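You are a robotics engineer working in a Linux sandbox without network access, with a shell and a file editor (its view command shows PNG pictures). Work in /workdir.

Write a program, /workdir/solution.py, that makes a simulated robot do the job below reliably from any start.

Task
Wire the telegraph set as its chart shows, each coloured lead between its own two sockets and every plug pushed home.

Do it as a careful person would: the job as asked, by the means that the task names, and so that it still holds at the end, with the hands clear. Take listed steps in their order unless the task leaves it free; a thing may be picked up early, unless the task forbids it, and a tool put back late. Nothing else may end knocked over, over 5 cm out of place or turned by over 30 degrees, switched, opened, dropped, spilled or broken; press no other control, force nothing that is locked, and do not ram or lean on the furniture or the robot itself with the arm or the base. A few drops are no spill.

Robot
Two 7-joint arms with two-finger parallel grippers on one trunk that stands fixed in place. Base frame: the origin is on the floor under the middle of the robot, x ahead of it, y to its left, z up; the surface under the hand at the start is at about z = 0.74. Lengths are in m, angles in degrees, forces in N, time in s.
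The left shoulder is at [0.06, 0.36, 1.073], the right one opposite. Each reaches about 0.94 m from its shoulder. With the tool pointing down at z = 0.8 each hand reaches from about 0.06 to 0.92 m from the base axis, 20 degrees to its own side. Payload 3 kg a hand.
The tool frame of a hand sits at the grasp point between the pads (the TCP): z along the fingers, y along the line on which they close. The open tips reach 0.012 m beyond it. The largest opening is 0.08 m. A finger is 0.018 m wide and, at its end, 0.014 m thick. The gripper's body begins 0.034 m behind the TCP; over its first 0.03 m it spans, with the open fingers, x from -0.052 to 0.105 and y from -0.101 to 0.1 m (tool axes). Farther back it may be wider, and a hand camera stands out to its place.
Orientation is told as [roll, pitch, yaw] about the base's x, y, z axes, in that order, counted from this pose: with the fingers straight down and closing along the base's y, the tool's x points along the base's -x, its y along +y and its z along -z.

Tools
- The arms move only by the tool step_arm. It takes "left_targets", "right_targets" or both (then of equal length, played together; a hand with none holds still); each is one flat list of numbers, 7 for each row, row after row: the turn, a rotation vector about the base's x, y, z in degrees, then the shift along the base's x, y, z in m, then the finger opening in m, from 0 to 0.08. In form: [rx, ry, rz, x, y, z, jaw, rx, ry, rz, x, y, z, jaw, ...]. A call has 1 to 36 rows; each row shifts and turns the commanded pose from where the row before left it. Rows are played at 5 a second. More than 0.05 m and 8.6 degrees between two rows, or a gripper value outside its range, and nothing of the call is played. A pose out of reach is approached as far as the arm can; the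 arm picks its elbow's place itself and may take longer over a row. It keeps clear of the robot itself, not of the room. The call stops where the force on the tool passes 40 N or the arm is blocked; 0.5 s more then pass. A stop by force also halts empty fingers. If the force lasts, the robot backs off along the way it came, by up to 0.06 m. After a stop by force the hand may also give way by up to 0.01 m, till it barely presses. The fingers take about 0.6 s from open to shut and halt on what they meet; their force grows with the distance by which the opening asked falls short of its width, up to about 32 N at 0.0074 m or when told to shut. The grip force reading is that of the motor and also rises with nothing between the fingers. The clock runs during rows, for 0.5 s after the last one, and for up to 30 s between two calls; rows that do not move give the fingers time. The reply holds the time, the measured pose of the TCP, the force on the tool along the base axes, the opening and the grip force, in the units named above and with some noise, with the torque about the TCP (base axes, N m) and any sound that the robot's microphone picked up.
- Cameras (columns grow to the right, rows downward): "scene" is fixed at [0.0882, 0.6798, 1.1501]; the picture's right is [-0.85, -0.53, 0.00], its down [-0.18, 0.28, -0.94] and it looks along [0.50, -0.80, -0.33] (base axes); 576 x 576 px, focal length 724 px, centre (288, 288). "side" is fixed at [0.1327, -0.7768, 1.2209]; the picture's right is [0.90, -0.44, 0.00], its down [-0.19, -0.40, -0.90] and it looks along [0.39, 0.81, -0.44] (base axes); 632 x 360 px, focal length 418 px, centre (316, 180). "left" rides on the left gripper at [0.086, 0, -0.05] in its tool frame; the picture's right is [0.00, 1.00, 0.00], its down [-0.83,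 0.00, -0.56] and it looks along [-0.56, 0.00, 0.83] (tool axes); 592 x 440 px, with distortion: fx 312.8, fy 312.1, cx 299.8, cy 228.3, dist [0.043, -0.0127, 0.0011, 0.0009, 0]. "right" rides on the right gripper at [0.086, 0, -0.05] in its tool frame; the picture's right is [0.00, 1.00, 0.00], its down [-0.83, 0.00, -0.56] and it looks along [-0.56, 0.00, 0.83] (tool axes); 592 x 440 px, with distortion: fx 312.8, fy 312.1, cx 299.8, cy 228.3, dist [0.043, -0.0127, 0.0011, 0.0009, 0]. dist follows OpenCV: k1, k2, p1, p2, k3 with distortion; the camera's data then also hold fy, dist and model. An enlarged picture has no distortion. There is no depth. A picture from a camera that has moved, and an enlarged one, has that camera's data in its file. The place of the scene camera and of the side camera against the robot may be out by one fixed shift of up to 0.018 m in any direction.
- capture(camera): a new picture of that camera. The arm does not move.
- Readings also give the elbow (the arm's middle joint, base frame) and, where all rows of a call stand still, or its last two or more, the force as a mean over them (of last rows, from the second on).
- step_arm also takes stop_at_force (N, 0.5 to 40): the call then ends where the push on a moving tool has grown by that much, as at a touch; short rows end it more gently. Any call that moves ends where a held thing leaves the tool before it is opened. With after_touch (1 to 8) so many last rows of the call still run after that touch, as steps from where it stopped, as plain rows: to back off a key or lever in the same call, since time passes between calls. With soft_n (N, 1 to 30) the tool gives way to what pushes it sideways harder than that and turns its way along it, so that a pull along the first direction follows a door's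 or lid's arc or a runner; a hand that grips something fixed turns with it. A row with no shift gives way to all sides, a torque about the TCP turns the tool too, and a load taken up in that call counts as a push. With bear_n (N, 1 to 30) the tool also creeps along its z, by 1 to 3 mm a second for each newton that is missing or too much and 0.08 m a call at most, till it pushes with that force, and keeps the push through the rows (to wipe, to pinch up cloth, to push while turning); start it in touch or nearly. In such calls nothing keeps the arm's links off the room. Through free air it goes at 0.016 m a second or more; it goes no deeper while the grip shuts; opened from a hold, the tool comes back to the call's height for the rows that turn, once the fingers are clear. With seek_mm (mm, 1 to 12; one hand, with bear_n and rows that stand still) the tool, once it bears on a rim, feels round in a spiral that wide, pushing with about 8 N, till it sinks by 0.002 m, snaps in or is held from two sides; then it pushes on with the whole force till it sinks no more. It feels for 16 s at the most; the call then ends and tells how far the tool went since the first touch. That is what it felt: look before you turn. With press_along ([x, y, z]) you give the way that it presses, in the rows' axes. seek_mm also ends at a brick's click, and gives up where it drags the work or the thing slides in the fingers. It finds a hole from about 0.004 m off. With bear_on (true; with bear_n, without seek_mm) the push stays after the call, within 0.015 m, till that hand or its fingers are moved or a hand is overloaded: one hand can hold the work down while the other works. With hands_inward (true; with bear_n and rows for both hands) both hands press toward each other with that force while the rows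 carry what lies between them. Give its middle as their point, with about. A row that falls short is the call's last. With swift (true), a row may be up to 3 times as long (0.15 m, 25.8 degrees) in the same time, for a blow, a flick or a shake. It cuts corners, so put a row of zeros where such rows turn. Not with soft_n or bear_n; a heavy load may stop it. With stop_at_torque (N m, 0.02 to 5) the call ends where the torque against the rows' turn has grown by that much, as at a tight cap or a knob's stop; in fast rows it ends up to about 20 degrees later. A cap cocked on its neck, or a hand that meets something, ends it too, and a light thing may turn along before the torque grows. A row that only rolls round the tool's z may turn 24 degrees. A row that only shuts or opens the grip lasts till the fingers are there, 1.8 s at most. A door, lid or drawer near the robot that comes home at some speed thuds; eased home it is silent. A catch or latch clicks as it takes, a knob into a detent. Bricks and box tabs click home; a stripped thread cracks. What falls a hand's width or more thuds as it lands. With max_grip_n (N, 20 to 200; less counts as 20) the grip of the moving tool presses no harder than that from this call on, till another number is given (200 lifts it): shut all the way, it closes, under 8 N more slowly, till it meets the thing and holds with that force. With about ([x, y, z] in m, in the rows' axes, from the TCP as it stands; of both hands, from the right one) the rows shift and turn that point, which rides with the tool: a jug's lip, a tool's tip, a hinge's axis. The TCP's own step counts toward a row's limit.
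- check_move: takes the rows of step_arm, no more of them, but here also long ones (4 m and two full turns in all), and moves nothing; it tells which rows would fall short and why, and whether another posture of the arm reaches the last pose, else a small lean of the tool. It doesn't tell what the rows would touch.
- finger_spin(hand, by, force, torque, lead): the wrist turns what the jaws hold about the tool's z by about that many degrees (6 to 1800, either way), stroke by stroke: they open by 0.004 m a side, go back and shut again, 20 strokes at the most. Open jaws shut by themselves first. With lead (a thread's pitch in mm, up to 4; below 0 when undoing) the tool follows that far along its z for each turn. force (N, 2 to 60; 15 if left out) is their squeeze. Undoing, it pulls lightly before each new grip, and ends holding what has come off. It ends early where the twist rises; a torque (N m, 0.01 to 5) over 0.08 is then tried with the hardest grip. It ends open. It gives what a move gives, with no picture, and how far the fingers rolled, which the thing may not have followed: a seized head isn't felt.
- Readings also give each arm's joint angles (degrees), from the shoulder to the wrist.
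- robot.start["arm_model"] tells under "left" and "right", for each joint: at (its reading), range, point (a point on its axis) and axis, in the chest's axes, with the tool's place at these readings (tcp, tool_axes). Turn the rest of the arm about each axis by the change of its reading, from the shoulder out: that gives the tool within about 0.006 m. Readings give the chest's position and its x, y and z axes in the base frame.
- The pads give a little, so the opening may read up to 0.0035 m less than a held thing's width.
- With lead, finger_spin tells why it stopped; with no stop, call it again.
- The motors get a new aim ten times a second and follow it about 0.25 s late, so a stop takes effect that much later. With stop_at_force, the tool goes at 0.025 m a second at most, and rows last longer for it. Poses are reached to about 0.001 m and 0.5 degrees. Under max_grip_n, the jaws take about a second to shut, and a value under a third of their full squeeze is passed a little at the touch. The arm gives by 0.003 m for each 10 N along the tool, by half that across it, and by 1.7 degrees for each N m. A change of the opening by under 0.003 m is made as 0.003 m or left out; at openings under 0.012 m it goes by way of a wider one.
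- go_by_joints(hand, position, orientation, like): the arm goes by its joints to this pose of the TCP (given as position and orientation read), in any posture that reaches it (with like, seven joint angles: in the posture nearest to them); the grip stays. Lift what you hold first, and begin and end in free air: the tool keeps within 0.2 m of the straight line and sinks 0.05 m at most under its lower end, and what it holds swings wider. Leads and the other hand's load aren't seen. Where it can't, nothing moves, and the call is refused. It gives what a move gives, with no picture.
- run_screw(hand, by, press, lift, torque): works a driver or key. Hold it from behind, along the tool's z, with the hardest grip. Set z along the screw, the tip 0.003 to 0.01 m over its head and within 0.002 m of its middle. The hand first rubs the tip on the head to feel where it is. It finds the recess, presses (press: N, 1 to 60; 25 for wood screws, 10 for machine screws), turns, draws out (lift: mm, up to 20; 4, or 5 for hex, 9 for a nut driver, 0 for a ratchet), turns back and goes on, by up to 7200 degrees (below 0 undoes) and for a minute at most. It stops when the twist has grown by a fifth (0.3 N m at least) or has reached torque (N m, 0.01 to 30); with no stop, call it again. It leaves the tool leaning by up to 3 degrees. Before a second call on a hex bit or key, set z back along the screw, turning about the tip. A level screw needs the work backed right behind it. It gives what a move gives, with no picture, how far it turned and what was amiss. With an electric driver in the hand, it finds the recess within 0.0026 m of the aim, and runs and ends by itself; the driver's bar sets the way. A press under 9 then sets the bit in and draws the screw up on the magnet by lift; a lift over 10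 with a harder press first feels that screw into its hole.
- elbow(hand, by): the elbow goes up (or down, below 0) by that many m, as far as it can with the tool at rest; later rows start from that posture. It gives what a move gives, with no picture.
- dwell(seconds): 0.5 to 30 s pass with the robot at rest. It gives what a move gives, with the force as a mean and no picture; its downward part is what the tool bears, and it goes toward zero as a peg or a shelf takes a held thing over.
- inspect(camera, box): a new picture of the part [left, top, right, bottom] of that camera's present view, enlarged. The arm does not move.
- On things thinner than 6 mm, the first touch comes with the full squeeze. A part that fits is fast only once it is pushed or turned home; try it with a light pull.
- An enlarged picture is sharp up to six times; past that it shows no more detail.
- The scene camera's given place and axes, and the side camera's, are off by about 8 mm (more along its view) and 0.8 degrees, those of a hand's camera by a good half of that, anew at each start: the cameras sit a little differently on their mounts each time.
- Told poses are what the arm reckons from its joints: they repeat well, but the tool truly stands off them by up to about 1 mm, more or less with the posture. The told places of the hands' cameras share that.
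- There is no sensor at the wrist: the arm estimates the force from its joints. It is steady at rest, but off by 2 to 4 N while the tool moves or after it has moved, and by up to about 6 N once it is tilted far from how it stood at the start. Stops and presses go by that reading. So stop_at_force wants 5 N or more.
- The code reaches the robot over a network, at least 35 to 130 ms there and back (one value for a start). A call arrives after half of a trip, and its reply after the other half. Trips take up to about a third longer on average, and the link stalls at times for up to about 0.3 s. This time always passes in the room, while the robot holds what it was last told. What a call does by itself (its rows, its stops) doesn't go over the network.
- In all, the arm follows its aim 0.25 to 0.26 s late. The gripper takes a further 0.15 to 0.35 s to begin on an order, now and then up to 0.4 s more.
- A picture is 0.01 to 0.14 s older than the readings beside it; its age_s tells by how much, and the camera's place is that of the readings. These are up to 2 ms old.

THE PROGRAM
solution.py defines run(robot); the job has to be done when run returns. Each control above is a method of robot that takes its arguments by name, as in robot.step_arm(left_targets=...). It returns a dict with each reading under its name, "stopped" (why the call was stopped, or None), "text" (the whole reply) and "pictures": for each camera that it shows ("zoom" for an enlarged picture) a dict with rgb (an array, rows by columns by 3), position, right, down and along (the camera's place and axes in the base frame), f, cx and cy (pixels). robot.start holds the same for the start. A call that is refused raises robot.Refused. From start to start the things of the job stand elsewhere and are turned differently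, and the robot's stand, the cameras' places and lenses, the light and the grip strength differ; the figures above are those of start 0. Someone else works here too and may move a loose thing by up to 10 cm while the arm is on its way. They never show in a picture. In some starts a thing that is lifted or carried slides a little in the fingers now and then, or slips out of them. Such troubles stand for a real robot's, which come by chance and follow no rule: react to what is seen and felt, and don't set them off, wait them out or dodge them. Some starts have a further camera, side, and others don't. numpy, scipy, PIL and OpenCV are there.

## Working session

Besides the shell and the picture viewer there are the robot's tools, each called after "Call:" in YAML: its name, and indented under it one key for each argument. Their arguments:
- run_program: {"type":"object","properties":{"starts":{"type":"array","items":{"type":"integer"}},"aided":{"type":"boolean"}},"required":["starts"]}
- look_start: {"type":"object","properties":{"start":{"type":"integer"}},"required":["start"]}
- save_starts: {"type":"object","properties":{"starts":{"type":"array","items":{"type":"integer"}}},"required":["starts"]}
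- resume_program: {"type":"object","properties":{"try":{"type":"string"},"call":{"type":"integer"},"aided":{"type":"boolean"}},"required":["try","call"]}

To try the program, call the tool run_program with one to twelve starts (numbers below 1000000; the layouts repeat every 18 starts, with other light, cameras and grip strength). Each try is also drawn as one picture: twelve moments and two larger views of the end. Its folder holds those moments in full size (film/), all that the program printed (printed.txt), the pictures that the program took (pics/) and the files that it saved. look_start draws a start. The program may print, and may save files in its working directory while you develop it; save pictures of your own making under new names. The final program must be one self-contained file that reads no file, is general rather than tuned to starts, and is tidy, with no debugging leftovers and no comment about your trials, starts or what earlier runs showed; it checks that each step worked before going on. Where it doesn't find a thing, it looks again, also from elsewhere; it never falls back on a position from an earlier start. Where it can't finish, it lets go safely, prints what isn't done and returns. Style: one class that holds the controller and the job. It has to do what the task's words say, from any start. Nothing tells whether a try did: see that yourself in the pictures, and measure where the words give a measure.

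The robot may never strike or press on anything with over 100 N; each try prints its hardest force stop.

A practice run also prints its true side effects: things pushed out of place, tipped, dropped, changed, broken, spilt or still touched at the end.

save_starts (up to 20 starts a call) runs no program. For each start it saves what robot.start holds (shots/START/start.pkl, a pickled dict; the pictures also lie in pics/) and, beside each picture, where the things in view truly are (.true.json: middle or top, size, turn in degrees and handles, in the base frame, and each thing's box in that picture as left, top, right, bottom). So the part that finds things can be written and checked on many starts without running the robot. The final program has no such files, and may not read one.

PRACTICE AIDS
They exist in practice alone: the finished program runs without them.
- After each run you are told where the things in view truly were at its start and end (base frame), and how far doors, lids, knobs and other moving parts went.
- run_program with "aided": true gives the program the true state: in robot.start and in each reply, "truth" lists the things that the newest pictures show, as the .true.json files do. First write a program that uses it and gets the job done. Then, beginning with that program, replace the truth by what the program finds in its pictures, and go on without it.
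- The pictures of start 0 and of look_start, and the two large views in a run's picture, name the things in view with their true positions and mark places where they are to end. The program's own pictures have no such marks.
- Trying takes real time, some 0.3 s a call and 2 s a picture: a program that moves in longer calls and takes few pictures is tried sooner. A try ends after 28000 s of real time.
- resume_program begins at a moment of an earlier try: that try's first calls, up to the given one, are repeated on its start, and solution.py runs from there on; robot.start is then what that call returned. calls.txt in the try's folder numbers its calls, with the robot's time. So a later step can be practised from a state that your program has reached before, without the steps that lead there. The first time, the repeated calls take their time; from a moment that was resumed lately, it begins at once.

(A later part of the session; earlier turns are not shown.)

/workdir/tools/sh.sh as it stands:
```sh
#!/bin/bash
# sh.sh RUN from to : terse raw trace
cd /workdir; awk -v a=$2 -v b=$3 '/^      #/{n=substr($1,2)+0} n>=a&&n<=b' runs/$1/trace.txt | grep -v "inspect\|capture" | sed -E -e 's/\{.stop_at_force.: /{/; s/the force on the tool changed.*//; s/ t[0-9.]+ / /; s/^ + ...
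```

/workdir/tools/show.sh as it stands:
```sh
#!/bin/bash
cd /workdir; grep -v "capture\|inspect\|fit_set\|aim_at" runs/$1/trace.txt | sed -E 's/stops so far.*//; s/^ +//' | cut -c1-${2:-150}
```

```bash
cd /workdir && grep -n "40 N\|passed\|over 40" runs/055_start303/trace.txt | cut -c1-420; echo; grep -n "PRINT" runs/055_start3{02,03,06,11}/trace.txt | cut -c1-200; echo; tools/tr.sh 055_start303 | cut -c1-330
```

```text
240:      #211 t307.0 {'stop_at_force': 6} r [0.4433, -0.3681, 0.754] [0.0, -12.0, -99.2] F[-1.3, -3.1, 2.5] o0.026 stopped in row 9 (right hand): the force on the tool passed its limit at 40 N (the readings are from after the stop); the commanded pose is now the measured one stops so far: 1, the hardest at 40 N
241:      #212 t307.8  r [0.4431, -0.3695, 0.755] [0.0, -12.0, -99.1] F[-1.1, -2.5, 1.5] o0.026  stops so far: 1, the hardest at 40 N
243:      #213 t309.1  r [0.4431, -0.3696, 0.755] [0.0, -12.0, -99.2] F[-1.1, -2.4, 1.8] o0.0126  stops so far: 1, the hardest at 40 N
245:      #214 t311.4  l [0.3592, 0.6004, 1.0191] [-0.1, 0.1, -0.1] F[0.1, -2.1, 2.4] o0.0265  stops so far: 1, the hardest at 40 N
247:      #216 t332.6 {'stop_at_force': 11} r [0.3561, -0.3501, 1.2587] [0.1, -12.0, -90.3] F[-1.0, -2.0, -0.9] o0.0126  stops so far: 1, the hardest at 40 N
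248:      #217 t338.4  r [0.3554, -0.2395, 1.2596] [-0.1, -12.4, 90.1] F[-2.7, -2.9, 1.0] o0.0129  stops so far: 1, the hardest at 40 N
249:      #218 t341.3 {'stop_at_force': 12} r [0.3562, -0.2396, 1.2011] [0.1, -11.7, 90.0] F[-1.2, -2.7, 2.5] o0.0126  stops so far: 1, the hardest at 40 N
250:      #219 t348.4  r [0.3562, 0.1703, 0.779] [-0.3, -11.7, 89.9] F[-1.4, -3.5, 1.8] o0.0126  stops so far: 1, the hardest at 40 N
251:      #220 t349.4  r [0.3556, 0.1706, 0.8006] [0.0, -12.1, 90.4] F[-0.1, -1.9, -0.1] o0.0126  stops so far: 1, the hardest at 40 N
252:      #221 t352.1 {'stop_at_force': 8} r [0.3558, 0.1707, 0.7598] [0.0, -12.1, 89.9] F[-0.4, -0.3, 0.4] o0.0126  stops so far: 1, the hardest at 40 N
253:      #222 t354.4 {'stop_at_force': 6} r [0.3557, 0.1709, 0.7552] [0.0, -12.1, 89.9] F[0.3, -0.6, 1.2] o0.0126 stopped in row 9 (right hand): the force on the tool changed by as much as was asked; the commanded pose now lies on the row's line, as far along as the tool got stops so far: 1, the hardest at 40 N
254:      #223 t355.2  r [0.3559, 0.1708, 0.7561] [0.0, -12.1, 89.9] F[0.3, -0.3, 0.3] o0.0126  stops so far: 1, the hardest at 40 N
256:      #224 t356.5  r [0.3559, 0.1708, 0.7562] [0.0, -12.1, 89.9] F[0.2, -0.5, 0.2] o0.0258  stops so far: 1, the hardest at 40 N
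257:      #225 t358.1  r [0.3573, 0.1601, 0.9183] [0.0, -12.1, 89.8] F[0.5, -2.7, 0.8] o0.0258  stops so far: 1, the hardest at 40 N
260:      #226 t362.0  l [0.4317, 0.1191, 0.967] [0.0, -10.9, 4.4] F[-0.3, -2.1, 0.9] o0.0265 r [0.4534, -0.2014, 0.9664] [0.3, -10.4, 4.3] F[-2.0, -2.7, 0.3] o0.0258  stops so far: 1, the hardest at 40 N
264:      #230 t364.3  l [0.4441, 0.1926, 1.0397] [0.0, 18.4, -0.2] F[-1.5, -1.5, -0.5] o0.003 r [0.4431, -0.2258, 1.0404] [-0.1, 18.1, 0.0] F[-0.8, -2.0, 2.5] o0.0016  stops so far: 1, the hardest at 40 N
267:      #234 t367.5  l [0.4203, 0.4005, 0.9988] [0.2, 0.0, -0.2] F[0.9, -2.1, 1.3] o0.026 r [0.4207, -0.4001, 0.9987] [-0.2, 0.1, 0.0] F[-1.8, -2.0, 1.3] o0.0265  stops so far: 1, the hardest at 40 N
271:      #238 t371.8  l [0.3551, 0.1687, 0.92] [-0.2, -12.2, 90.2] F[1.0, -1.8, 1.8] o0.026  stops so far: 1, the hardest at 40 N
273:      #240 t373.5  l [0.3552, 0.1739, 0.7998] [0.1, -11.8, 90.1] F[-0.9, -1.9, 2.0] o0.026  stops so far: 1, the hardest at 40 N
274:      #241 t376.1 {'stop_at_force': 8} l [0.3555, 0.1726, 0.7598] [0.1, -12.0, 89.6] F[-0.3, -2.9, 1.1] o0.026  stops so far: 1, the hardest at 40 N
275:      #242 t378.2 {'stop_at_force': 6} l [0.3555, 0.1729, 0.7543] [-0.3, -12.2, 89.7] F[-0.2, -1.4, 2.8] o0.026 stopped in row 8 (left hand): the force on the tool changed by as much as was asked; the commanded pose now lies on the row's line, as far along as the tool got stops so far: 1, the hardest at 40 N
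276:      #243 t378.9  l [0.3557, 0.1725, 0.755] [0.1, -11.9, 90.2] F[0.1, -3.1, 1.2] o0.026  stops so far: 1, the hardest at 40 N
278:      #244 t380.3  l [0.3557, 0.1726, 0.755] [0.1, -11.9, 90.2] F[-0.1, -3.1, 1.3] o0.0129  stops so far: 1, the hardest at 40 N
280:      #245 t383.4  r [0.3526, -0.2888, 0.9191] [0.3, -12.3, -89.6] F[-1.3, -2.0, 0.0] o0.0265  stops so far: 1, the hardest at 40 N
282:      #247 t385.3  r [0.3528, -0.2924, 0.8] [-0.3, -12.1, -89.0] F[0.0, -2.3, 1.7] o0.0265  stops so far: 1, the hardest at 40 N
283:      #248 t387.8 {'stop_at_force': 8} r [0.3519, -0.2922, 0.7601] [0.1, -11.8, -89.1] F[1.2, -0.1, 1.7] o0.0265  stops so far: 1, the hardest at 40 N
284:      #249 t390.1 {'stop_at_force': 6} r [0.3512, -0.2926, 0.7539] [0.1, -11.8, -89.5] F[2.1, -0.2, 2.8] o0.0265 stopped in row 8 (right hand): the force on the tool changed by as much as was asked; the commanded pose now lies on the row's line, as far along as the tool got stops so far: 1, the hardest at 40 N
285:      #250 t390.8  r [0.3521, -0.2918, 0.7549] [0.1, -11.7, -89.5] F[1.5, -0.4, 2.5] o0.0265  stops so far: 1, the hardest at 40 N
287:      #251 t392.2  r [0.3522, -0.2917, 0.7549] [-0.3, -12.0, -89.4] F[1.4, 0.0, 3.0] o0.0126  stops so far: 1, the hardest at 40 N
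289:      #252 t402.8 {'stop_at_force': 11} l [0.3122, 0.1361, 0.9944] [0.0, -12.0, 84.1] F[0.7, -1.0, 0.2] o0.0129 r [0.3441, -0.2936, 0.9938] [0.3, -11.7, -75.5] F[-0.4, -3.0, -0.2] o0.0126  stops so far: 1, the hardest at 40 N
290:      #253 t405.5  l [0.366, 0.0748, 0.9949] [0.2, -12.0, 4.4] F[0.3, -0.5, 0.9] o0.0126 r [0.3893, -0.2236, 0.9938] [-0.1, -12.2, 4.0] F[0.0, -1.8, 0.6] o0.0126  stops so far: 1, the hardest at 40 N
292:      #255 t408.3  l [0.4212, 0.0128, 0.9191] [-0.2, -12.1, 4.3] F[1.6, -0.6, 2.2] o0.0126 r [0.5201, -0.2318, 0.8452] [-0.3, -12.1, 4.6] F[-2.0, -1.9, 1.8] o0.0126  stops so far: 1, the hardest at 40 N
298:      #258 t413.8 {'stop_at_force': 10} r [0.5562, -0.2586, 0.7807] [0.2, -11.7, 4.4] F[-0.9, -0.2, 0.0] o0.0126  stops so far: 1, the hardest at 40 N
299:      #259 t414.6 {'stop_at_force': 10} r [0.5571, -0.2581, 0.7817] [0.1, -11.7, 4.4] F[-0.9, -0.3, -0.4] o0.0126  stops so far: 1, the hardest at 40 N
300:      #260 t417.1 {'stop_at_force': 9} r [0.564, -0.2578, 0.7818] [-0.1, -11.8, 4.1] F[-4.3, -1.5, 0.4] o0.0126  stops so far: 1, the hardest at 40 N
301:      #261 t418.1  r [0.566, -0.2576, 0.782] [-0.1, -11.9, 4.2] F[-4.2, -0.8, 0.4] o0.0126  stops so far: 1, the hardest at 40 N
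302:      #262 t419.0  r [0.5672, -0.2576, 0.7821] [-0.1, -11.8, 4.2] F[-5.6, -1.7, 0.4] o0.0126  stops so far: 1, the hardest at 40 N
303:      #263 t420.0  r [0.5678, -0.2575, 0.7819] [-0.1, -11.8, 4.2] F[-8.3, -1.8, 0.8] o0.0126  stops so far: 1, the hardest at 40 N
304:      #264 t420.9  r [0.569, -0.2574, 0.7821] [-0.1, -11.7, 4.2] F[-10.1, -2.0, 0.8] o0.0126  stops so far: 1, the hardest at 40 N
305:      #265 t421.9  r [0.57, -0.2577, 0.782] [-0.1, -11.7, 4.2] F[-10.9, -2.0, 1.0] o0.0126  stops so far: 1, the hardest at 40 N
306:      #266 t422.8  r [0.5716, -0.2573, 0.782] [-0.1, -11.7, 4.1] F[-10.3, -3.6, 0.8] o0.0126  stops so far: 1, the hardest at 40 N
307:      #267 t423.8  r [0.5734, -0.2572, 0.7819] [-0.1, -11.6, 4.2] F[-9.7, -2.2, -0.8] o0.0126  heard: snap stops so far: 1, the hardest at 40 N
308:      #268 t424.7  r [0.5734, -0.2572, 0.7819] [-0.1, -11.6, 4.2] F[-11.2, -2.5, 0.0] o0.0126  stops so far: 1, the hardest at 40 N
309:      #269 t425.7  r [0.5734, -0.2573, 0.7819] [-0.1, -11.6, 4.2] F[-4.7, -1.6, -2.0] o0.0126  stops so far: 1, the hardest at 40 N
311:      #270 t427.4  r [0.5734, -0.2573, 0.7819] [-0.1, -11.6, 4.2] F[-0.8, -1.5, -0.2] o0.0258  stops so far: 1, the hardest at 40 N
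312:      #271 t429.0  r [0.5649, -0.2597, 0.9194] [0.2, -12.0, 4.1] F[-1.4, -0.4, 0.6] o0.0258  stops so far: 1, the hardest at 40 N
314:      #273 t434.0  l [0.5103, -0.1019, 0.8433] [-0.3, -11.7, 4.4] F[1.4, -1.4, 2.1] o0.0126 r [0.3591, -0.5984, 1.0198] [-0.1, 0.0, -0.1] F[-0.2, -2.8, 0.0] o0.0258  stops so far: 1, the hardest at 40 N
320:      #276 t439.6 {'stop_at_force': 10} l [0.5494, -0.1289, 0.7807] [0.4, -10.2, 4.4] F[-2.1, -3.4, 2.5] o0.0126  stops so far: 1, the hardest at 40 N
321:      #277 t440.4 {'stop_at_force': 10} l [0.5481, -0.1284, 0.7807] [-0.3, -10.0, 4.5] F[0.6, -1.8, 2.4] o0.0126  stops so far: 1, the hardest at 40 N
322:      #278 t443.1 {'stop_at_force': 9} l [0.5565, -0.1282, 0.7809] [0.2, -9.7, 4.4] F[-4.6, -1.7, 3.2] o0.0126  stops so far: 1, the hardest at 40 N
323:      #279 t444.1  l [0.5581, -0.1282, 0.7811] [0.2, -9.7, 4.3] F[-3.5, -2.8, 4.0] o0.0126  stops so far: 1, the hardest at 40 N
324:      #280 t445.0  l [0.5594, -0.128, 0.7809] [0.2, -9.7, 4.3] F[-5.2, -2.9, 4.2] o0.0126  stops so far: 1, the hardest at 40 N
325:      #281 t446.0  l [0.5599, -0.128, 0.781] [0.2, -9.6, 4.3] F[-6.7, -2.4, 5.0] o0.0126  stops so far: 1, the hardest at 40 N
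326:      #282 t446.9  l [0.5606, -0.128, 0.7811] [0.3, -9.5, 4.3] F[-10.0, -2.3, 3.9] o0.0126  stops so far: 1, the hardest at 40 N
327:      #283 t447.9  l [0.5611, -0.128, 0.7811] [0.3, -9.4, 4.4] F[-12.3, -1.4, 3.8] o0.0126  stops so far: 1, the hardest at 40 N
328:      #284 t448.8  l [0.5616, -0.128, 0.7808] [0.3, -9.4, 4.3] F[-13.7, -2.0, 3.9] o0.0126  stops so far: 1, the hardest at 40 N
329:      #285 t449.8  l [0.5629, -0.1279, 0.7811] [0.4, -9.3, 4.4] F[-15.4, 0.1, 4.4] o0.0126  stops so far: 1, the hardest at 40 N
330:      #286 t450.7  l [0.5646, -0.1275, 0.781] [0.3, -9.4, 4.2] F[-14.0, -0.7, 2.0] o0.0126  heard: snap stops so far: 1, the hardest at 40 N
331:      #287 t451.7  l [0.5646, -0.1275, 0.781] [0.3, -9.4, 4.2] F[-14.5, -1.4, 2.0] o0.0126  stops so far: 1, the hardest at 40 N
332:      #288 t452.6  l [0.5646, -0.1275, 0.781] [0.2, -9.5, 4.2] F[-7.0, -2.7, 0.4] o0.0126  stops so far: 1, the hardest at 40 N
334:      #289 t454.4  l [0.5646, -0.1275, 0.781] [0.2, -9.4, 4.2] F[-0.7, -1.6, 2.5] o0.0258  stops so far: 1, the hardest at 40 N
335:      #290 t455.9  l [0.5593, -0.1264, 0.9201] [0.0, -10.1, 4.2] F[0.8, -3.3, 2.7] o0.0258  stops so far: 1, the hardest at 40 N
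338:      #291 t459.0  l [0.4317, 0.118, 0.9671] [0.1, -10.7, 4.2] F[0.7, -3.6, 1.9] o0.0258 r [0.4546, -0.2006, 0.9673] [-0.3, -10.7, 4.5] F[-0.1, -2.9, -0.3] o0.0258  stops so far: 1, the hardest at 40 N
342:      #295 t461.3  l [0.4442, 0.1932, 1.0391] [-0.2, 18.1, 0.3] F[0.8, -1.9, -1.1] o0.0016 r [0.4429, -0.227, 1.0395] [0.2, 18.4, -0.2] F[-2.0, -0.8, 1.1] o0.0014  stops so far: 1, the hardest at 40 N
345:      #299 t463.9  l [0.4202, 0.4001, 0.9997] [0.0, 0.4, -0.4] F[0.8, -1.6, 0.5] o0.0265 r [0.4203, -0.4004, 0.9996] [-0.1, 0.0, 0.2] F[0.7, -1.1, 1.1] o0.0265  stops so far: 1, the hardest at 40 N
351:      #304 t476.3  r [0.4579, -0.1634, 0.92] [-0.2, -12.0, -103.2] F[-0.9, -2.0, 2.9] o0.0265  stops so far: 1, the hardest at 40 N
353:      #306 t477.9  r [0.4562, -0.1673, 0.7993] [0.5, -12.0, -102.8] F[-0.3, -4.3, 1.1] o0.0265  stops so far: 1, the hardest at 40 N
354:      #307 t480.5 {'stop_at_force': 8} r [0.4572, -0.1659, 0.7602] [-0.2, -12.0, -102.6] F[1.0, -3.2, 2.2] o0.0265  stops so far: 1, the hardest at 40 N
355:      #308 t483.0 {'stop_at_force': 6} r [0.4574, -0.1663, 0.7544] [-0.2, -12.0, -103.1] F[0.6, -2.7, 3.2] o0.0265 stopped in row 10 (right hand): the force on the tool changed by as much as was asked; the commanded pose now lies on the row's line, as far along as the tool got stops so far: 1, the hardest at 40 N
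356:      #309 t483.8  r [0.4572, -0.1657, 0.755] [0.1, -12.3, -102.6] F[0.1, -2.7, 1.8] o0.0265  stops so far: 1, the hardest at 40 N
358:      #310 t485.1  r [0.4571, -0.1658, 0.7551] [0.2, -12.0, -102.9] F[0.8, -2.7, 1.4] o0.0126  stops so far: 1, the hardest at 40 N
360:      #311 t487.5  l [0.3598, 0.6002, 1.0201] [-0.2, 0.0, 0.0] F[1.3, -4.2, 1.5] o0.0265  stops so far: 1, the hardest at 40 N
362:      #313 t494.6 {'stop_at_force': 11} r [0.4555, -0.1769, 0.9027] [0.1, -11.4, -102.2] F[3.0, -2.1, -6.5] o0.0124 stopped in row 5 (right hand): the force on the tool changed by as much as was asked; the commanded pose now lies on the row's line, as far along as the tool got stops so far: 1, the hardest at 40 N
363:      #314 t499.7 {'stop_at_force': 13} r [0.4559, -0.1667, 0.8006] [-0.1, -12.3, -103.0] F[0.7, -2.1, 2.2] o0.0124  stops so far: 1, the hardest at 40 N
364:      #315 t500.5  r [0.4569, -0.1669, 0.7997] [-0.2, -12.3, -103.0] F[-0.2, -1.5, 1.9] o0.0124  stops so far: 1, the hardest at 40 N
365:      #316 t503.0 {'stop_at_force': 8} r [0.4564, -0.1666, 0.7599] [0.2, -12.0, -103.1] F[-0.4, -3.2, 3.4] o0.0124  stops so far: 1, the hardest at 40 N
366:      #317 t505.1 {'stop_at_force': 6} r [0.4561, -0.1668, 0.7556] [0.2, -12.0, -103.1] F[-0.4, -3.7, 2.8] o0.0124 stopped in row 8 (right hand): the force on the tool changed by as much as was asked; the commanded pose now lies on the row's line, as far along as the tool got stops so far: 1, the hardest at 40 N
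367:      #318 t505.8  r [0.4577, -0.1669, 0.7566] [-0.3, -12.0, -102.6] F[0.0, -2.1, 2.5] o0.0124  stops so far: 1, the hardest at 40 N
369:      #319 t507.2  r [0.4577, -0.1667, 0.7566] [-0.3, -12.0, -102.6] F[0.2, -1.9, 2.5] o0.0255  stops so far: 1, the hardest at 40 N
370:      #320 t508.7  r [0.4594, -0.1564, 0.9186] [0.2, -11.9, -102.7] F[-0.6, -2.5, 0.1] o0.0255  stops so far: 1, the hardest at 40 N
374:      #322 t512.1  l [0.4198, 0.3999, 0.9996] [0.0, 0.0, 0.0] F[1.7, -0.9, 1.0] o0.0265 r [0.4203, -0.4001, 1.0001] [0.0, -0.3, 0.3] F[-0.2, -1.3, 1.8] o0.0255  stops so far: 1, the hardest at 40 N
377:      #323 t515.0  l [0.4316, 0.1178, 0.9664] [0.1, -10.7, 4.6] F[-0.1, -0.7, 3.5] o0.0265 r [0.4554, -0.2019, 0.9668] [0.1, -10.2, 4.4] F[-2.1, -1.8, 0.6] o0.0255  stops so far: 1, the hardest at 40 N
381:      #327 t517.4  l [0.4443, 0.1928, 1.0392] [0.0, 18.2, -0.1] F[0.2, -0.8, -0.8] o0.003 r [0.4433, -0.2267, 1.0403] [-0.1, 18.3, 0.2] F[-0.6, -3.1, 2.3] o0.0009  stops so far: 1, the hardest at 40 N
384:      #331 t520.1  l [0.42, 0.3997, 0.9989] [-0.2, 0.0, 0.4] F[0.7, -3.4, 0.9] o0.026 r [0.4202, -0.3997, 0.9997] [0.1, -0.2, -0.1] F[-0.9, -3.2, 1.8] o0.026  stops so far: 1, the hardest at 40 N
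388:      #334 t524.2  r [0.4598, -0.165, 0.9192] [-0.1, -12.3, -104.6] F[-0.2, -0.7, -0.1] o0.026  stops so far: 1, the hardest at 40 N
390:      #336 t525.6  r [0.4577, -0.1677, 0.7998] [0.2, -12.0, -103.9] F[0.7, -3.3, 1.8] o0.026  stops so far: 1, the hardest at 40 N
391:      #337 t528.1 {'stop_at_force': 8} r [0.4587, -0.1676, 0.7594] [-0.2, -11.6, -104.4] F[-0.1, -2.2, -0.1] o0.026  stops so far: 1, the hardest at 40 N
392:      #338 t530.6 {'stop_at_force': 6} r [0.4586, -0.1674, 0.7543] [0.1, -11.8, -104.1] F[0.3, -3.1, 0.7] o0.026 stopped in row 10 (right hand): the force on the tool changed by as much as was asked; the commanded pose now lies on the row's line, as far along as the tool got stops so far: 1, the hardest at 40 N
393:      #339 t531.4  r [0.4586, -0.1672, 0.7554] [-0.3, -12.2, -104.1] F[0.2, -2.8, 0.2] o0.026  stops so far: 1, the hardest at 40 N
395:      #340 t532.7  r [0.4587, -0.1672, 0.7554] [-0.3, -12.2, -104.1] F[0.1, -2.8, 0.3] o0.0129  stops so far: 1, the hardest at 40 N
397:      #341 t535.1  l [0.36, 0.6004, 1.0196] [-0.1, 0.1, 0.2] F[3.9, -3.4, 1.6] o0.026  stops so far: 1, the hardest at 40 N
399:      #343 t558.3 {'stop_at_force': 14} r [0.3405, -0.3497, 1.2588] [-0.1, -12.3, -90.1] F[0.8, -2.0, 1.2] o0.0129  stops so far: 1, the hardest at 40 N
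400:      #344 t564.3  r [0.3408, -0.2385, 1.2592] [0.4, -11.9, 89.8] F[0.6, -1.2, 3.7] o0.0129  stops so far: 1, the hardest at 40 N
401:      #345 t567.2 {'stop_at_force': 12} r [0.3416, -0.2411, 1.1992] [0.0, -12.2, 90.3] F[-1.3, -2.2, 1.6] o0.0129  stops so far: 1, the hardest at 40 N
402:      #346 t574.4  r [0.3406, 0.1698, 0.7797] [-0.1, -12.5, 89.7] F[0.3, -2.7, 2.9] o0.0129  stops so far: 1, the hardest at 40 N
403:      #347 t575.3  r [0.3411, 0.1685, 0.799] [-0.3, -12.0, 90.3] F[-1.3, -3.1, 0.1] o0.0129  stops so far: 1, the hardest at 40 N
404:      #348 t577.8 {'stop_at_force': 8} r [0.3416, 0.1698, 0.7608] [0.4, -12.2, 90.1] F[-0.7, -2.9, 1.8] o0.0129  stops so far: 1, the hardest at 40 N
405:      #349 t580.2 {'stop_at_force': 6} r [0.3415, 0.1703, 0.7552] [-0.1, -12.4, 89.7] F[-0.9, -3.0, 3.5] o0.0129 stopped in row 9 (right hand): the force on the tool changed by as much as was asked; the commanded pose now lies on the row's line, as far along as the tool got stops so far: 1, the hardest at 40 N
406:      #350 t580.9  r [0.3413, 0.1688, 0.7566] [-0.1, -12.4, 90.2] F[0.2, -3.3, 1.8] o0.0129  stops so far: 1, the hardest at 40 N
408:      #351 t582.1  r [0.3412, 0.1688, 0.7567] [-0.1, -12.4, 90.3] F[0.3, -3.1, 1.7] o0.0258  stops so far: 1, the hardest at 40 N
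409:      #352 t583.6  r [0.3404, 0.1579, 0.9173] [0.0, -11.9, 90.2] F[0.7, -2.8, 1.3] o0.0258  stops so far: 1, the hardest at 40 N
412:      #353 t586.8  l [0.4319, 0.116, 0.9673] [0.0, -10.7, 4.7] F[0.0, -2.1, 3.1] o0.026 r [0.4567, -0.2026, 0.9677] [0.2, -10.9, 4.3] F[1.0, -1.8, 1.4] o0.0258  stops so far: 1, the hardest at 40 N
416:      #357 t588.5  l [0.4446, 0.1938, 1.039] [0.1, 18.3, 0.2] F[-0.1, -2.4, -0.6] o0.0018 r [0.4427, -0.2261, 1.039] [-0.3, 18.2, 0.1] F[0.0, -2.2, 1.4] o0.0016  stops so far: 1, the hardest at 40 N
419:      #361 t591.2  l [0.4193, 0.4007, 0.9999] [0.0, 0.1, -0.3] F[0.6, -2.1, 1.3] o0.026 r [0.4205, -0.4, 0.9998] [0.3, 0.2, -0.1] F[0.4, -1.5, 3.2] o0.0255  stops so far: 1, the hardest at 40 N
423:      #364 t595.1  l [0.3421, 0.1667, 0.9192] [-0.1, -12.4, 90.5] F[1.5, -1.8, 3.3] o0.026  stops so far: 1, the hardest at 40 N
425:      #366 t596.5  l [0.3437, 0.1681, 0.7998] [0.1, -11.6, 90.4] F[-0.3, -2.6, 1.0] o0.026  stops so far: 1, the hardest at 40 N
426:      #367 t599.0 {'stop_at_force': 8} l [0.3428, 0.1695, 0.7596] [-0.1, -12.4, 90.5] F[0.4, -0.8, 3.3] o0.026  stops so far: 1, the hardest at 40 N
427:      #368 t601.3 {'stop_at_force': 6} l [0.3429, 0.1684, 0.7541] [-0.1, -12.3, 90.4] F[0.6, -0.9, 3.8] o0.026 stopped in row 8 (left hand): the force on the tool changed by as much as was asked; the commanded pose now lies on the row's line, as far along as the tool got stops so far: 1, the hardest at 40 N
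428:      #369 t602.0  l [0.3426, 0.169, 0.7552] [0.1, -11.6, 90.4] F[-0.2, -1.5, 4.1] o0.026  stops so far: 1, the hardest at 40 N
430:      #370 t603.4  l [0.3425, 0.1689, 0.7552] [0.1, -11.6, 90.4] F[-0.3, -1.6, 4.1] o0.0129  stops so far: 1, the hardest at 40 N
432:      #371 t606.7  r [0.3343, -0.2893, 0.9203] [0.0, -12.3, -99.3] F[-3.0, -5.0, 2.0] o0.0255  stops so far: 1, the hardest at 40 N
434:      #373 t608.5  r [0.3347, -0.291, 0.7995] [0.1, -11.9, -98.9] F[0.8, -1.5, 3.5] o0.0255  stops so far: 1, the hardest at 40 N
435:      #374 t611.0 {'stop_at_force': 8} r [0.3348, -0.2907, 0.7609] [0.1, -11.8, -98.9] F[1.1, -1.9, 2.5] o0.0255  stops so far: 1, the hardest at 40 N
436:      #375 t613.3 {'stop_at_force': 6} r [0.3341, -0.2908, 0.7539] [0.0, -11.9, -99.3] F[-0.2, -3.1, 2.8] o0.0255 stopped in row 9 (right hand): the force on the tool changed by as much as was asked; the commanded pose now lies on the row's line, as far along as the tool got stops so far: 1, the hardest at 40 N
437:      #376 t614.0  r [0.3351, -0.2906, 0.7549] [0.1, -11.8, -99.3] F[0.2, -2.7, 1.4] o0.0255  stops so far: 1, the hardest at 40 N
439:      #377 t615.2  r [0.3352, -0.2905, 0.7548] [-0.3, -12.2, -99.3] F[0.2, -2.7, 0.7] o0.0126  stops so far: 1, the hardest at 40 N
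441:      #378 t625.8 {'stop_at_force': 11} l [0.3109, 0.1335, 0.9941] [0.0, -12.1, 84.9] F[-0.5, -1.9, 1.2] o0.0129 r [0.3456, -0.2962, 0.9947] [0.0, -11.7, -75.1] F[-0.6, -2.9, -1.1] o0.0126  stops so far: 1, the hardest at 40 N
442:      #379 t628.7  l [0.366, 0.0739, 0.9937] [-0.2, -12.1, 4.5] F[0.6, -2.1, 0.8] o0.0129 r [0.3891, -0.2246, 0.9938] [0.1, -12.4, 4.5] F[-0.6, -1.6, 0.8] o0.0126  stops so far: 1, the hardest at 40 N
444:      #381 t631.4  l [0.4886, 0.1559, 0.8442] [0.3, -11.9, 4.4] F[-0.5, -2.2, 1.3] o0.0129 r [0.4342, -0.1587, 0.9195] [0.1, -11.6, 4.8] F[-1.1, -4.4, 0.5] o0.0126  stops so far: 1, the hardest at 40 N
450:      #384 t636.9 {'stop_at_force': 10} l [0.5275, 0.1307, 0.7805] [-0.3, -19.7, 4.8] F[-0.8, -2.8, 2.8] o0.0129  stops so far: 1, the hardest at 40 N
451:      #385 t637.6 {'stop_at_force': 10} l [0.5267, 0.13, 0.7818] [0.1, -19.9, 4.7] F[1.2, -0.9, 2.2] o0.0129  stops so far: 1, the hardest at 40 N
452:      #386 t640.4 {'stop_at_force': 9} l [0.5346, 0.1305, 0.7798] [0.1, -19.5, 4.6] F[-4.5, -3.4, -1.4] o0.0129  stops so far: 1, the hardest at 40 N
453:      #387 t641.4  l [0.5367, 0.1308, 0.7796] [0.2, -19.7, 4.7] F[-5.4, 0.2, 0.8] o0.0129  stops so far: 1, the hardest at 40 N
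454:      #388 t642.3  l [0.5383, 0.1312, 0.7795] [0.1, -19.7, 4.6] F[-5.1, -1.7, 0.4] o0.0129  stops so far: 1, the hardest at 40 N
455:      #389 t643.3  l [0.5391, 0.1311, 0.7798] [0.1, -19.7, 4.8] F[-6.6, -0.6, 2.3] o0.0129  stops so far: 1, the hardest at 40 N
456:      #390 t644.2  l [0.5397, 0.131, 0.7795] [0.1, -19.6, 4.7] F[-8.2, -0.7, 2.2] o0.0129  stops so far: 1, the hardest at 40 N
457:      #391 t645.2  l [0.5402, 0.1312, 0.7797] [0.1, -19.6, 4.6] F[-11.0, -1.1, 1.9] o0.0129  stops so far: 1, the hardest at 40 N
458:      #392 t646.1  l [0.5409, 0.1313, 0.7797] [0.1, -19.5, 4.6] F[-12.5, -2.0, 2.4] o0.0129  stops so far: 1, the hardest at 40 N
459:      #393 t647.1  l [0.5425, 0.1315, 0.7796] [0.1, -19.5, 4.6] F[-12.7, -0.8, 1.0] o0.0129  stops so far: 1, the hardest at 40 N
460:      #394 t648.0  l [0.5443, 0.1315, 0.7796] [0.1, -19.7, 4.6] F[-12.9, -1.6, 3.5] o0.0129  heard: snap stops so far: 1, the hardest at 40 N
461:      #395 t649.0  l [0.5449, 0.1316, 0.7796] [0.1, -19.6, 4.5] F[-13.2, -1.0, 2.1] o0.0129  stops so far: 1, the hardest at 40 N
462:      #396 t649.9  l [0.5448, 0.1316, 0.7795] [0.1, -19.8, 4.6] F[-4.0, -1.8, 2.4] o0.0129  stops so far: 1, the hardest at 40 N
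464:      #397 t651.3  l [0.5462, 0.132, 0.7799] [0.1, -19.8, 4.6] F[-0.3, -0.6, 3.8] o0.0258  stops so far: 1, the hardest at 40 N
465:      #398 t653.0  l [0.5292, 0.1303, 0.9165] [0.0, -19.8, 4.6] F[1.4, -1.9, 3.3] o0.0258  stops so far: 1, the hardest at 40 N
467:      #400 t658.8  l [0.3585, 0.6011, 1.0196] [0.0, -0.1, 0.0] F[-1.6, -1.6, 0.9] o0.0258 r [0.4992, 0.0269, 0.8438] [-0.1, -12.1, 4.8] F[-0.1, -2.9, 0.3] o0.0124  stops so far: 1, the hardest at 40 N
473:      #403 t664.3 {'stop_at_force': 10} r [0.5272, 0.0578, 0.7833] [0.1, -10.7, 4.2] F[0.7, -3.1, 1.4] o0.0124  stops so far: 1, the hardest at 40 N
474:      #404 t665.0 {'stop_at_force': 10} r [0.5274, 0.0577, 0.7841] [0.1, -10.7, 4.7] F[1.0, -2.2, 1.7] o0.0124  stops so far: 1, the hardest at 40 N
475:      #405 t667.7 {'stop_at_force': 9} r [0.536, 0.0588, 0.7835] [0.1, -10.6, 4.7] F[-0.6, -2.0, 1.0] o0.0124  stops so far: 1, the hardest at 40 N
476:      #406 t668.7  r [0.5362, 0.0587, 0.7834] [-0.3, -10.6, 4.8] F[-2.3, -2.9, -0.8] o0.0124  stops so far: 1, the hardest at 40 N
477:      #407 t669.7  r [0.5379, 0.0588, 0.7829] [-0.2, -10.6, 4.8] F[-1.5, -2.5, -1.1] o0.0124  stops so far: 1, the hardest at 40 N
478:      #408 t670.6  r [0.5396, 0.0592, 0.7829] [-0.2, -10.6, 4.8] F[-2.9, -3.0, 0.1] o0.0124  stops so far: 1, the hardest at 40 N
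479:      #409 t671.6  r [0.5414, 0.0596, 0.7827] [-0.2, -10.6, 4.7] F[-3.4, -3.8, 0.3] o0.0124  stops so far: 1, the hardest at 40 N
480:      #410 t672.5  r [0.5421, 0.0593, 0.7826] [-0.2, -10.6, 4.8] F[-3.8, -3.1, 0.1] o0.0124  stops so far: 1, the hardest at 40 N
481:      #411 t673.5  r [0.543, 0.0592, 0.7826] [-0.2, -10.5, 4.8] F[-5.8, -3.0, 0.4] o0.0124  stops so far: 1, the hardest at 40 N
482:      #412 t674.4  r [0.5433, 0.0593, 0.7826] [-0.2, -10.5, 4.8] F[-7.7, -3.2, 1.0] o0.0124  stops so far: 1, the hardest at 40 N
483:      #413 t675.4  r [0.5439, 0.0596, 0.7827] [-0.3, -10.4, 4.7] F[-9.3, -5.2, 1.6] o0.0124  stops so far: 1, the hardest at 40 N
484:      #414 t676.3  r [0.5449, 0.0595, 0.7826] [-0.3, -10.4, 4.8] F[-11.3, -4.6, 1.4] o0.0124  stops so far: 1, the hardest at 40 N
485:      #415 t677.3  r [0.5471, 0.0597, 0.7827] [-0.3, -10.4, 4.8] F[-10.9, -3.7, 1.6] o0.0124  stops so far: 1, the hardest at 40 N
486:      #416 t678.2  r [0.548, 0.0598, 0.7829] [-0.4, -10.5, 4.9] F[-10.8, -3.8, 2.3] o0.0124  heard: snap stops so far: 1, the hardest at 40 N
487:      #417 t679.2  r [0.5485, 0.0599, 0.7829] [-0.4, -10.5, 4.8] F[-12.2, -4.6, 2.7] o0.0124  stops so far: 1, the hardest at 40 N
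488:      #418 t680.1  r [0.5485, 0.0598, 0.7828] [-0.4, -10.5, 4.9] F[-4.9, -1.1, 0.3] o0.0124  stops so far: 1, the hardest at 40 N
490:      #419 t681.9  r [0.5485, 0.0599, 0.7829] [-0.4, -10.5, 4.9] F[0.3, -1.7, 1.2] o0.0255  stops so far: 1, the hardest at 40 N
491:      #420 t683.4  r [0.5405, 0.0576, 0.9183] [0.3, -10.7, 4.9] F[-0.9, -1.2, 0.0] o0.0255  stops so far: 1, the hardest at 40 N
494:      #422 t687.6  l [0.5606, 0.1072, 0.9586] [-0.2, 24.2, 4.5] F[-0.5, -1.9, -1.1] o0.0258 r [0.5832, -0.1702, 0.9589] [-0.1, 24.4, 4.5] F[-1.0, -2.4, 3.2] o0.0255  stops so far: 1, the hardest at 40 N
499:      #426 t691.2  l [0.4203, 0.3993, 0.9995] [-0.1, -0.1, 0.0] F[1.2, -1.0, -0.7] o0.0258 r [0.4215, -0.4004, 0.9994] [-0.1, 0.0, 0.1] F[0.4, -1.6, 1.4] o0.0255  stops so far: 1, the hardest at 40 N

runs/055_start302/trace.txt:244:PRINT setback: it found no way there; nothing moved
runs/055_start302/trace.txt:501:PRINT all four leads are wired as the chart shows, and every plug is home
runs/055_start303/trace.txt:373:PRINT setback: the red lead is caught
runs/055_start303/trace.txt:501:PRINT all four leads are wired as the chart shows, and every plug is home
runs/055_start306/trace.txt:474:PRINT setback: KEY 2 is not to be seen
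runs/055_start306/trace.txt:546:PRINT all four leads are wired as the chart shows, and every plug is home
runs/055_start311/trace.txt:335:PRINT setback: the left hand does not reach NEEDLE 2
runs/055_start311/trace.txt:532:PRINT all four leads are wired as the chart shows, and every plug is home

#33 < survey (<red [[0.563 0.29] 76 NOGRIP] [[0.457 -0.166] -103 r 1.02]>, <yellow [[0.507 0.164] 75 NOGRIP] [[0.375 -0.287] -107 r -0.06]>, <green [[0.435 0.312] 78 l -0.06] [[0.333 -0.15] -103 r -0.03]>, <blue [[0.557 0.08] 91 m0.79 NOGRIP] [[0.443 -0.372] -100 r -0.07]>)
#33 > relay (<yellow 
#47 < course ([0.356 -0.29 1.2596], -90, 11.9) ([0.356 0.2307 0.7796], 90, 11.9) cost [0.1, 0.1, 0.11] 627
#67 < survey (<red [[0.563 0.288] 76 NOGRIP] [[0.455 -0.168] -103 r 1.03]>, <yellow [[0.357 0.236] 91 l -0.05] [[0.359 -0.234] -93 r -0.05]>, <green cov[(1)] [[0.435 0.31] 77 l -0.06] [[0.335 -0.148] -103 r -0.03]>, <blue [[0.557 0.08] 93 m0.79 NOGRIP] [[0.445 -0.372] -99 r -0.07]>)
#67 > wire (<yellow 
#89 > insert (right, 6)
#107 > insert (left, 3)
#136 < survey (<red [[0.561 0.29] 76 NOGRIP] [[0.457 -0.166] -103 r 1.03 loop]>, <green [[0.435 0.31] 77 l -0.06] [[0.335 -0.15] -103 r -0.03]>, <blue [[0.557 0.082] 93 m0.83 NOGRIP] [[0.443 -0.374] -100 r -0.07]>)
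#136 > wire (<green 
#156 > insert (left, 0)
#175 > insert (right, 4)
#203 < survey (<red [[0.563 0.288] 76 NOGRIP] [[0.456 -0.167] -103 r 1.03 loop]>, <blue [[0.557 0.08] 93 m0.79 NOGRIP loop] [[0.443 -0.371] -99 r -0.07]>)
#203 > relay (<blue 
#214 < course ([0.356 -0.35 1.2596], -90, 12) ([0.356 0.1708 0.7796], 90, 12) cost [0.13, 0.13, 0.15] 618
#234 < survey (<red [[0.563 0.29] 76 NOGRIP] [[0.455 -0.168] -103 r -0.03 loop]>, <blue [[0.355 0.176] 90 l -0.03] [[0.351 -0.296] -89 r -0.06]>)
#234 > wire (<blue 
#253 > insert (right, 7)
#271 > insert (left, 5)
#301 < survey (<red [[0.564 0.288] 76 NOGRIP] [[0.456 -0.17] -103 r -0.03 loop]>)
#301 > relay (<red 
#311 < course ([0.386 -0.455 1.2596], -90, 12) ([0.3376 0.0607 0.7796], 96, 12) cost [0.39, 0.42, 0.42] 618
   #313 STOP 494.6 {'': 11} r [0.4555, -0.1769, 0.9027] [0.1, -11.4, -102.2] F[3.0, -2.1, -6.5] o0.0124 
#320 PRINT setback: the red lead is caught
#331 < survey (<red [[0.553 0.278] 57 NOGRIP] [[0.457 -0.17] -104 r 0.97 loop]>)
#331 > relay (<red 
#341 < course ([0.341 -0.35 1.2596], -90, 12.2) ([0.341 0.1692 0.7796], 90, 12.2) cost [0.32, 0.34, 0.36] 619
#361 < survey (<red [[0.343 0.172] 90 l -0.03] [[0.335 -0.296] -90 r 0.09]>)
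#361 > wire (<red 
#379 > insert (left, 1)
#398 > insert (right, 2)
#420 > check_plugs ()
#424 < plug_gaps {0:-0.001239 1:-0.0008593 2:-0.0003917 3:0.000413 4:-4.756e-05 5:0.0006088 6:0.0007017 7:0.0006526} 0.4s
#424 < check_plugs {} 0.4s
#427 PRINT all four leads are wired as the chart shows, and every plug is home
```

View /workdir/runs/055_start303/film.png

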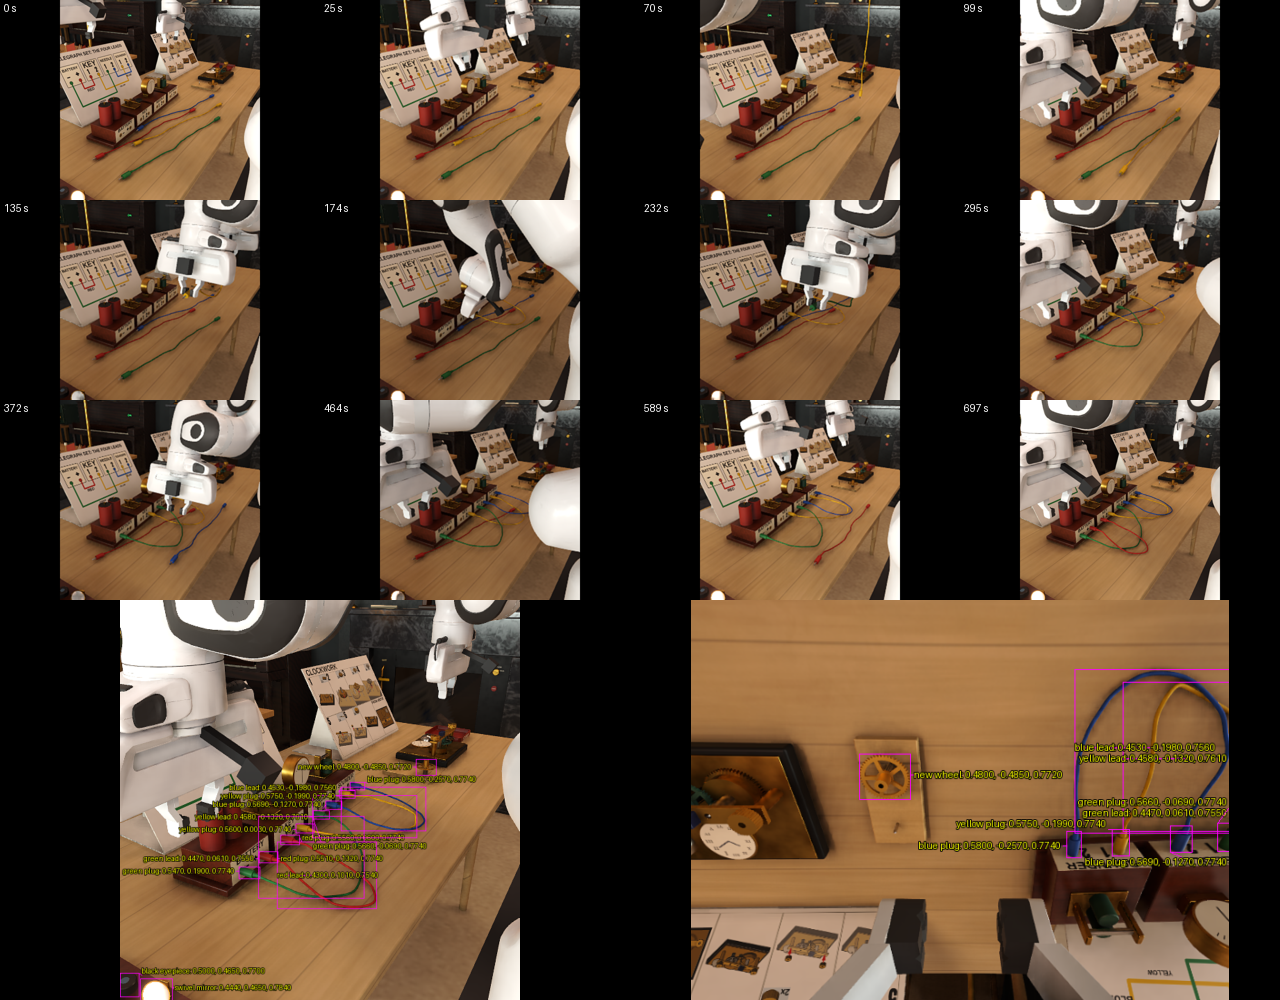

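```bash
cd /workdir && grep -l "passed its limit" runs/*/trace.txt; grep -h -B3 "passed its limit" runs/042_start211/trace.txt runs/055_start303/trace.txt | sed -E 's/\(the readings.*//; s/stops so far.*//' | cut -c1-210; echo; grep -h "passed its limit" runs/0[0-3]*/trace.txt | sed -E 's/\(the readings.*one//' | cut -c1-250 | head -20; echo; echo touch-downs: $(cat runs/042_*/trace.txt runs/055_*/trace.txt | grep -c "stop_at_force': 6")
```

```text
runs/021_start20/trace.txt
runs/022_start46/trace.txt
runs/025_start46/trace.txt
runs/028_start30/trace.txt
runs/033_start1008/trace.txt
runs/042_start211/trace.txt
runs/045_start210/trace.txt
runs/055_start303/trace.txt
      #120 inspect {'camera': 'right', 'box': [184, 30, 403, 194]}
      #121 t160.8  r [0.3914, -0.2002, 0.8] [0.0, -12.0, -69.5] F[0.5, 0.0, 1.4] o0.0259 
      #122 t163.4 {'stop_at_force': 8} r [0.3914, -0.2005, 0.7597] [-0.1, -12.0, -70.0] F[0.4, 0.3, 0.3] o0.0259 
      #123 t165.6 {'stop_at_force': 6} r [0.3913, -0.2007, 0.7542] [-0.1, -11.9, -70.0] F[0.4, 0.3, -0.2] o0.0259 stopped in row 8 (right hand): the force on the tool passed its limit at 40 N 
--
      #191 inspect {'camera': 'right', 'box': [183, 28, 403, 192]}
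      #192 t270.2  r [0.3485, -0.3311, 0.7991] [0.0, -11.8, -101.6] F[0.8, 0.3, 0.5] o0.0265  
      #193 t272.8 {'stop_at_force': 8} r [0.3487, -0.3304, 0.7605] [0.0, -11.8, -102.1] F[0.8, 0.0, -0.1] o0.0265  
      #194 t275.0 {'stop_at_force': 6} r [0.3489, -0.3302, 0.7538] [0.0, -11.8, -102.1] F[0.1, 0.0, -0.8] o0.0265 stopped in row 8 (right hand): the force on the tool passed its limit at 40 N 
--
      #208 inspect {'camera': 'right', 'box': [187, 23, 410, 190]}
      #209 t302.3  r [0.4429, -0.369, 0.7995] [0.0, -12.1, -99.2] F[-1.5, -2.3, 1.8] o0.026 
      #210 t304.9 {'stop_at_force': 8} r [0.4434, -0.3687, 0.761] [0.0, -12.0, -99.2] F[-0.5, -3.1, 2.5] o0.026 
      #211 t307.0 {'stop_at_force': 6} r [0.4433, -0.3681, 0.754] [0.0, -12.0, -99.2] F[-1.3, -3.1, 2.5] o0.026 stopped in row 9 (right hand): the force on the tool passed its limit at 40 N 

      #396 t661.8 {'stop_at_force': 6} r [0.462, -0.3321, 0.7539] [0.0, -11.9, -74.7] F[1.3, -1.0, -0.8] o0.0263 stopped in row 7 (right hand): the force on the tool passed its limit at 40 N  stops so far: 1, the hardest at 40 N
      #13 t48.3  l [0.7155, 0.1225, 0.7915] [0.0, -29.7, -0.1] F[1.4, -1.2, 0.5] o0.009 stopped in row 4 (left hand): the force on the tool passed its limit at 40 N  stops so far: 1, the hardest at 40 N
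      #19 t52.2  l [0.7501, 0.1442, 0.7935] [0.4, -29.6, -4.1] F[-2.4, -1.3, 1.5] o0.012 stopped in row 4 (left hand): the force on the tool passed its limit at 40 N  stops so far: 1, the hardest at 40 N
      #75 t122.5 {'stop_at_force': 6} l [0.4039, 0.3375, 0.7537] [0.0, -12.0, 91.2] F[2.8, 0.3, 0.6] o0.0265 stopped in row 8 (left hand): the force on the tool passed its limit at 40 N  stops so far: 1, the hardest at 40 N
      #343 t524.2 {'stop_at_force': 6} r [0.3226, -0.2316, 0.7541] [-0.1, -11.9, -102.4] F[-0.5, 0.4, 0.5] o0.026 stopped in row 8 (right hand): the force on the tool passed its limit at 40 N  stops so far: 1, the hardest at 40 N

touch-downs: 347
```

```bash
cd /workdir && tools/sh.sh 055_start302 196 222 230 | sed -E 's/stopped in row.*//' | cut -c1-200 | tail -32; echo ======; tools/tr.sh 055_start311 | sed -n '1,200p' | cut -c1-260 | awk '/PRINT setback/{p=NR} {a[NR]=$0} END{for(i=p-7;i<=p+6;i++)print a[i]}'
```

```text
#196 {9} l [0.5509, -0.0367, 0.7797] [0.2, -20.0, -5.0] F[-6.0, 1.3, 0.9] o0.0128 
#197  l [0.5513, -0.0366, 0.7797] [0.2, -20.0, -5.0] F[-6.9, 1.6, 1.5] o0.0128 
#198  l [0.5532, -0.0366, 0.7798] [0.2, -20.0, -4.9] F[-7.3, 1.0, -0.6] o0.0128 
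#199  l [0.5544, -0.0367, 0.7797] [0.2, -19.9, -5.0] F[-5.8, 2.0, 0.0] o0.0128 
#200  l [0.5549, -0.0368, 0.7798] [0.2, -19.9, -5.0] F[-8.8, 2.9, 0.1] o0.0128 
#201  l [0.5556, -0.0367, 0.78] [0.2, -19.8, -5.0] F[-11.6, 3.3, 1.2] o0.0128 
#202  l [0.5559, -0.0366, 0.78] [0.2, -19.8, -5.1] F[-13.9, 2.7, 1.8] o0.0128 
#203  l [0.5566, -0.0367, 0.7799] [0.2, -19.7, -5.1] F[-16.9, 3.3, 0.9] o0.0128 
#204  l [0.5596, -0.0374, 0.7799] [0.2, -19.8, -5.0] F[-14.3, 3.6, -0.6] o0.0128  heard: snap
#205  l [0.5597, -0.0373, 0.7799] [0.2, -19.8, -5.0] F[-14.5, 2.9, -0.7] o0.0128 
#206  l [0.5597, -0.0373, 0.7799] [0.1, -19.8, -5.1] F[-8.8, -0.3, -2.1] o0.0128 
< push_home (True, 0.001371, 15.16) 0.0s
#207  l [0.5598, -0.0373, 0.7799] [0.1, -19.8, -5.1] F[-0.6, -0.2, -1.2] o0.0258 
#208  l [0.5454, -0.0345, 0.9173] [0.0, -20.0, -4.7] F[0.6, -0.1, -0.3] o0.0258 
== step at 208
> check_set ()
#209  l [0.4668, 0.2247, 0.9656] [0.0, -10.8, -4.9] F[-0.4, 1.1, 0.6] o0.0258 r [0.4386, -0.0945, 0.9656] [0.0, -10.5, -4.5] F[-0.7, 1.7, -0.8] o0.0254 
< fit_set ([ 0.5842  0.0554  0.7736 -4.8569  0.0649], ((1, 2, 3), (2, 3, 6))) 0.0s
#213  l [0.453, 0.2369, 1.0388] [0.0, 18.4, 0.0] F[-1.6, 0.1, 1.8] o0.0017 r [0.4525, -0.1813, 1.04] [-0.2, 18.0, -0.2] F[-0.8, -0.3, -0.5] o0.0011 
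#217  l [0.4198, 0.4007, 0.9995] [-0.1, -0.1, -0.1] F[-0.1, -0.7, 0.3] o0.0256 r [0.4198, -0.4006, 0.9985] [0.0, -0.1, 0.1] F[-0.2, 2.6, 0.1] o0.026 
! survey Refused('it found no way there; nothing moved')
PRINT setback: it found no way there; nothing moved
#219  l [0.42, 0.4006, 0.9995] [0.0, 0.0, -0.1] F[0.1, -0.5, 0.2] o0.0256 r [0.42, -0.4, 0.9997] [0.0, 0.0, 0.1] F[-1.1, 1.6, -1.3] o0.026 
#220 go_by_joints {'hand': 'right', 'position': [0.42, -0.4, 0.9990521658720012], 'orientation': [0.0, 0.0, 0.0], 'like': [0.0, -28.0, 0.0, 158.0, 0.0, 50.0, 0.0]}
== step at 220
> check_set ()
#221  l [0.4666, 0.2255, 0.9651] [0.1, -10.4, -4.5] F[0.5, 0.5, 0.5] o0.0256 r [0.4379, -0.0928, 0.9667] [0.0, -10.8, -4.8] F[0.1, 1.2, 0.5] o0.026 
======
#229 < survey (<yellow cov[(3)] [[0.482 0.138] 86 m0.77 NOGRIP loop] [[0.468 -0.332] -92 r -0.07]>, <blue [[0.517 0.216] noplug NOGRIP loop] [[0.44 -0.25] -93 r 1.06]>)
#229 > relay (<blue 
#240 < course ([0.4256 -0.185 1.2589], -90, 11.8) ([0.474 0.3307 0.7789], 84, 11.8) cost [0.3, 0.34, 0.36] 729
#260 < survey (<yellow [[0.48 0.14] 88 NOGRIP loop] [[0.468 -0.334] -95 r -0.07]>, <blue [[0.458 0.338] 73 l -0.07] [[0.393 -0.126] -106 r -0.02]>)
#260 > wire (<blue 
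#279 > insert (right, 7)
#298 > insert (left, 5)
#298 PRINT setback: the left hand does not reach NEEDLE 2
#300 > put_plug_down (left)
#301 < course ([0.4235 0.01 0.7989], -174.4, 12) ([0.4235 0.01 0.7989], -174.4, 12) cost [1.41, 1.43, 1.49] 820
#328 < survey (<yellow [[0.48 0.138] 89 NOGRIP loop] [[0.468 -0.33] -95 r -0.07]>, <blue [[0.432 -0.002] -162 m0.88 L290 l -0.00]>)
#328 > wire (<blue 
#339 > insert (left, 5)
#370 < survey (<yellow [[0.48 0.138] 89 NOGRIP loop] [[0.47 -0.332] -95 r -0.07]>)
```

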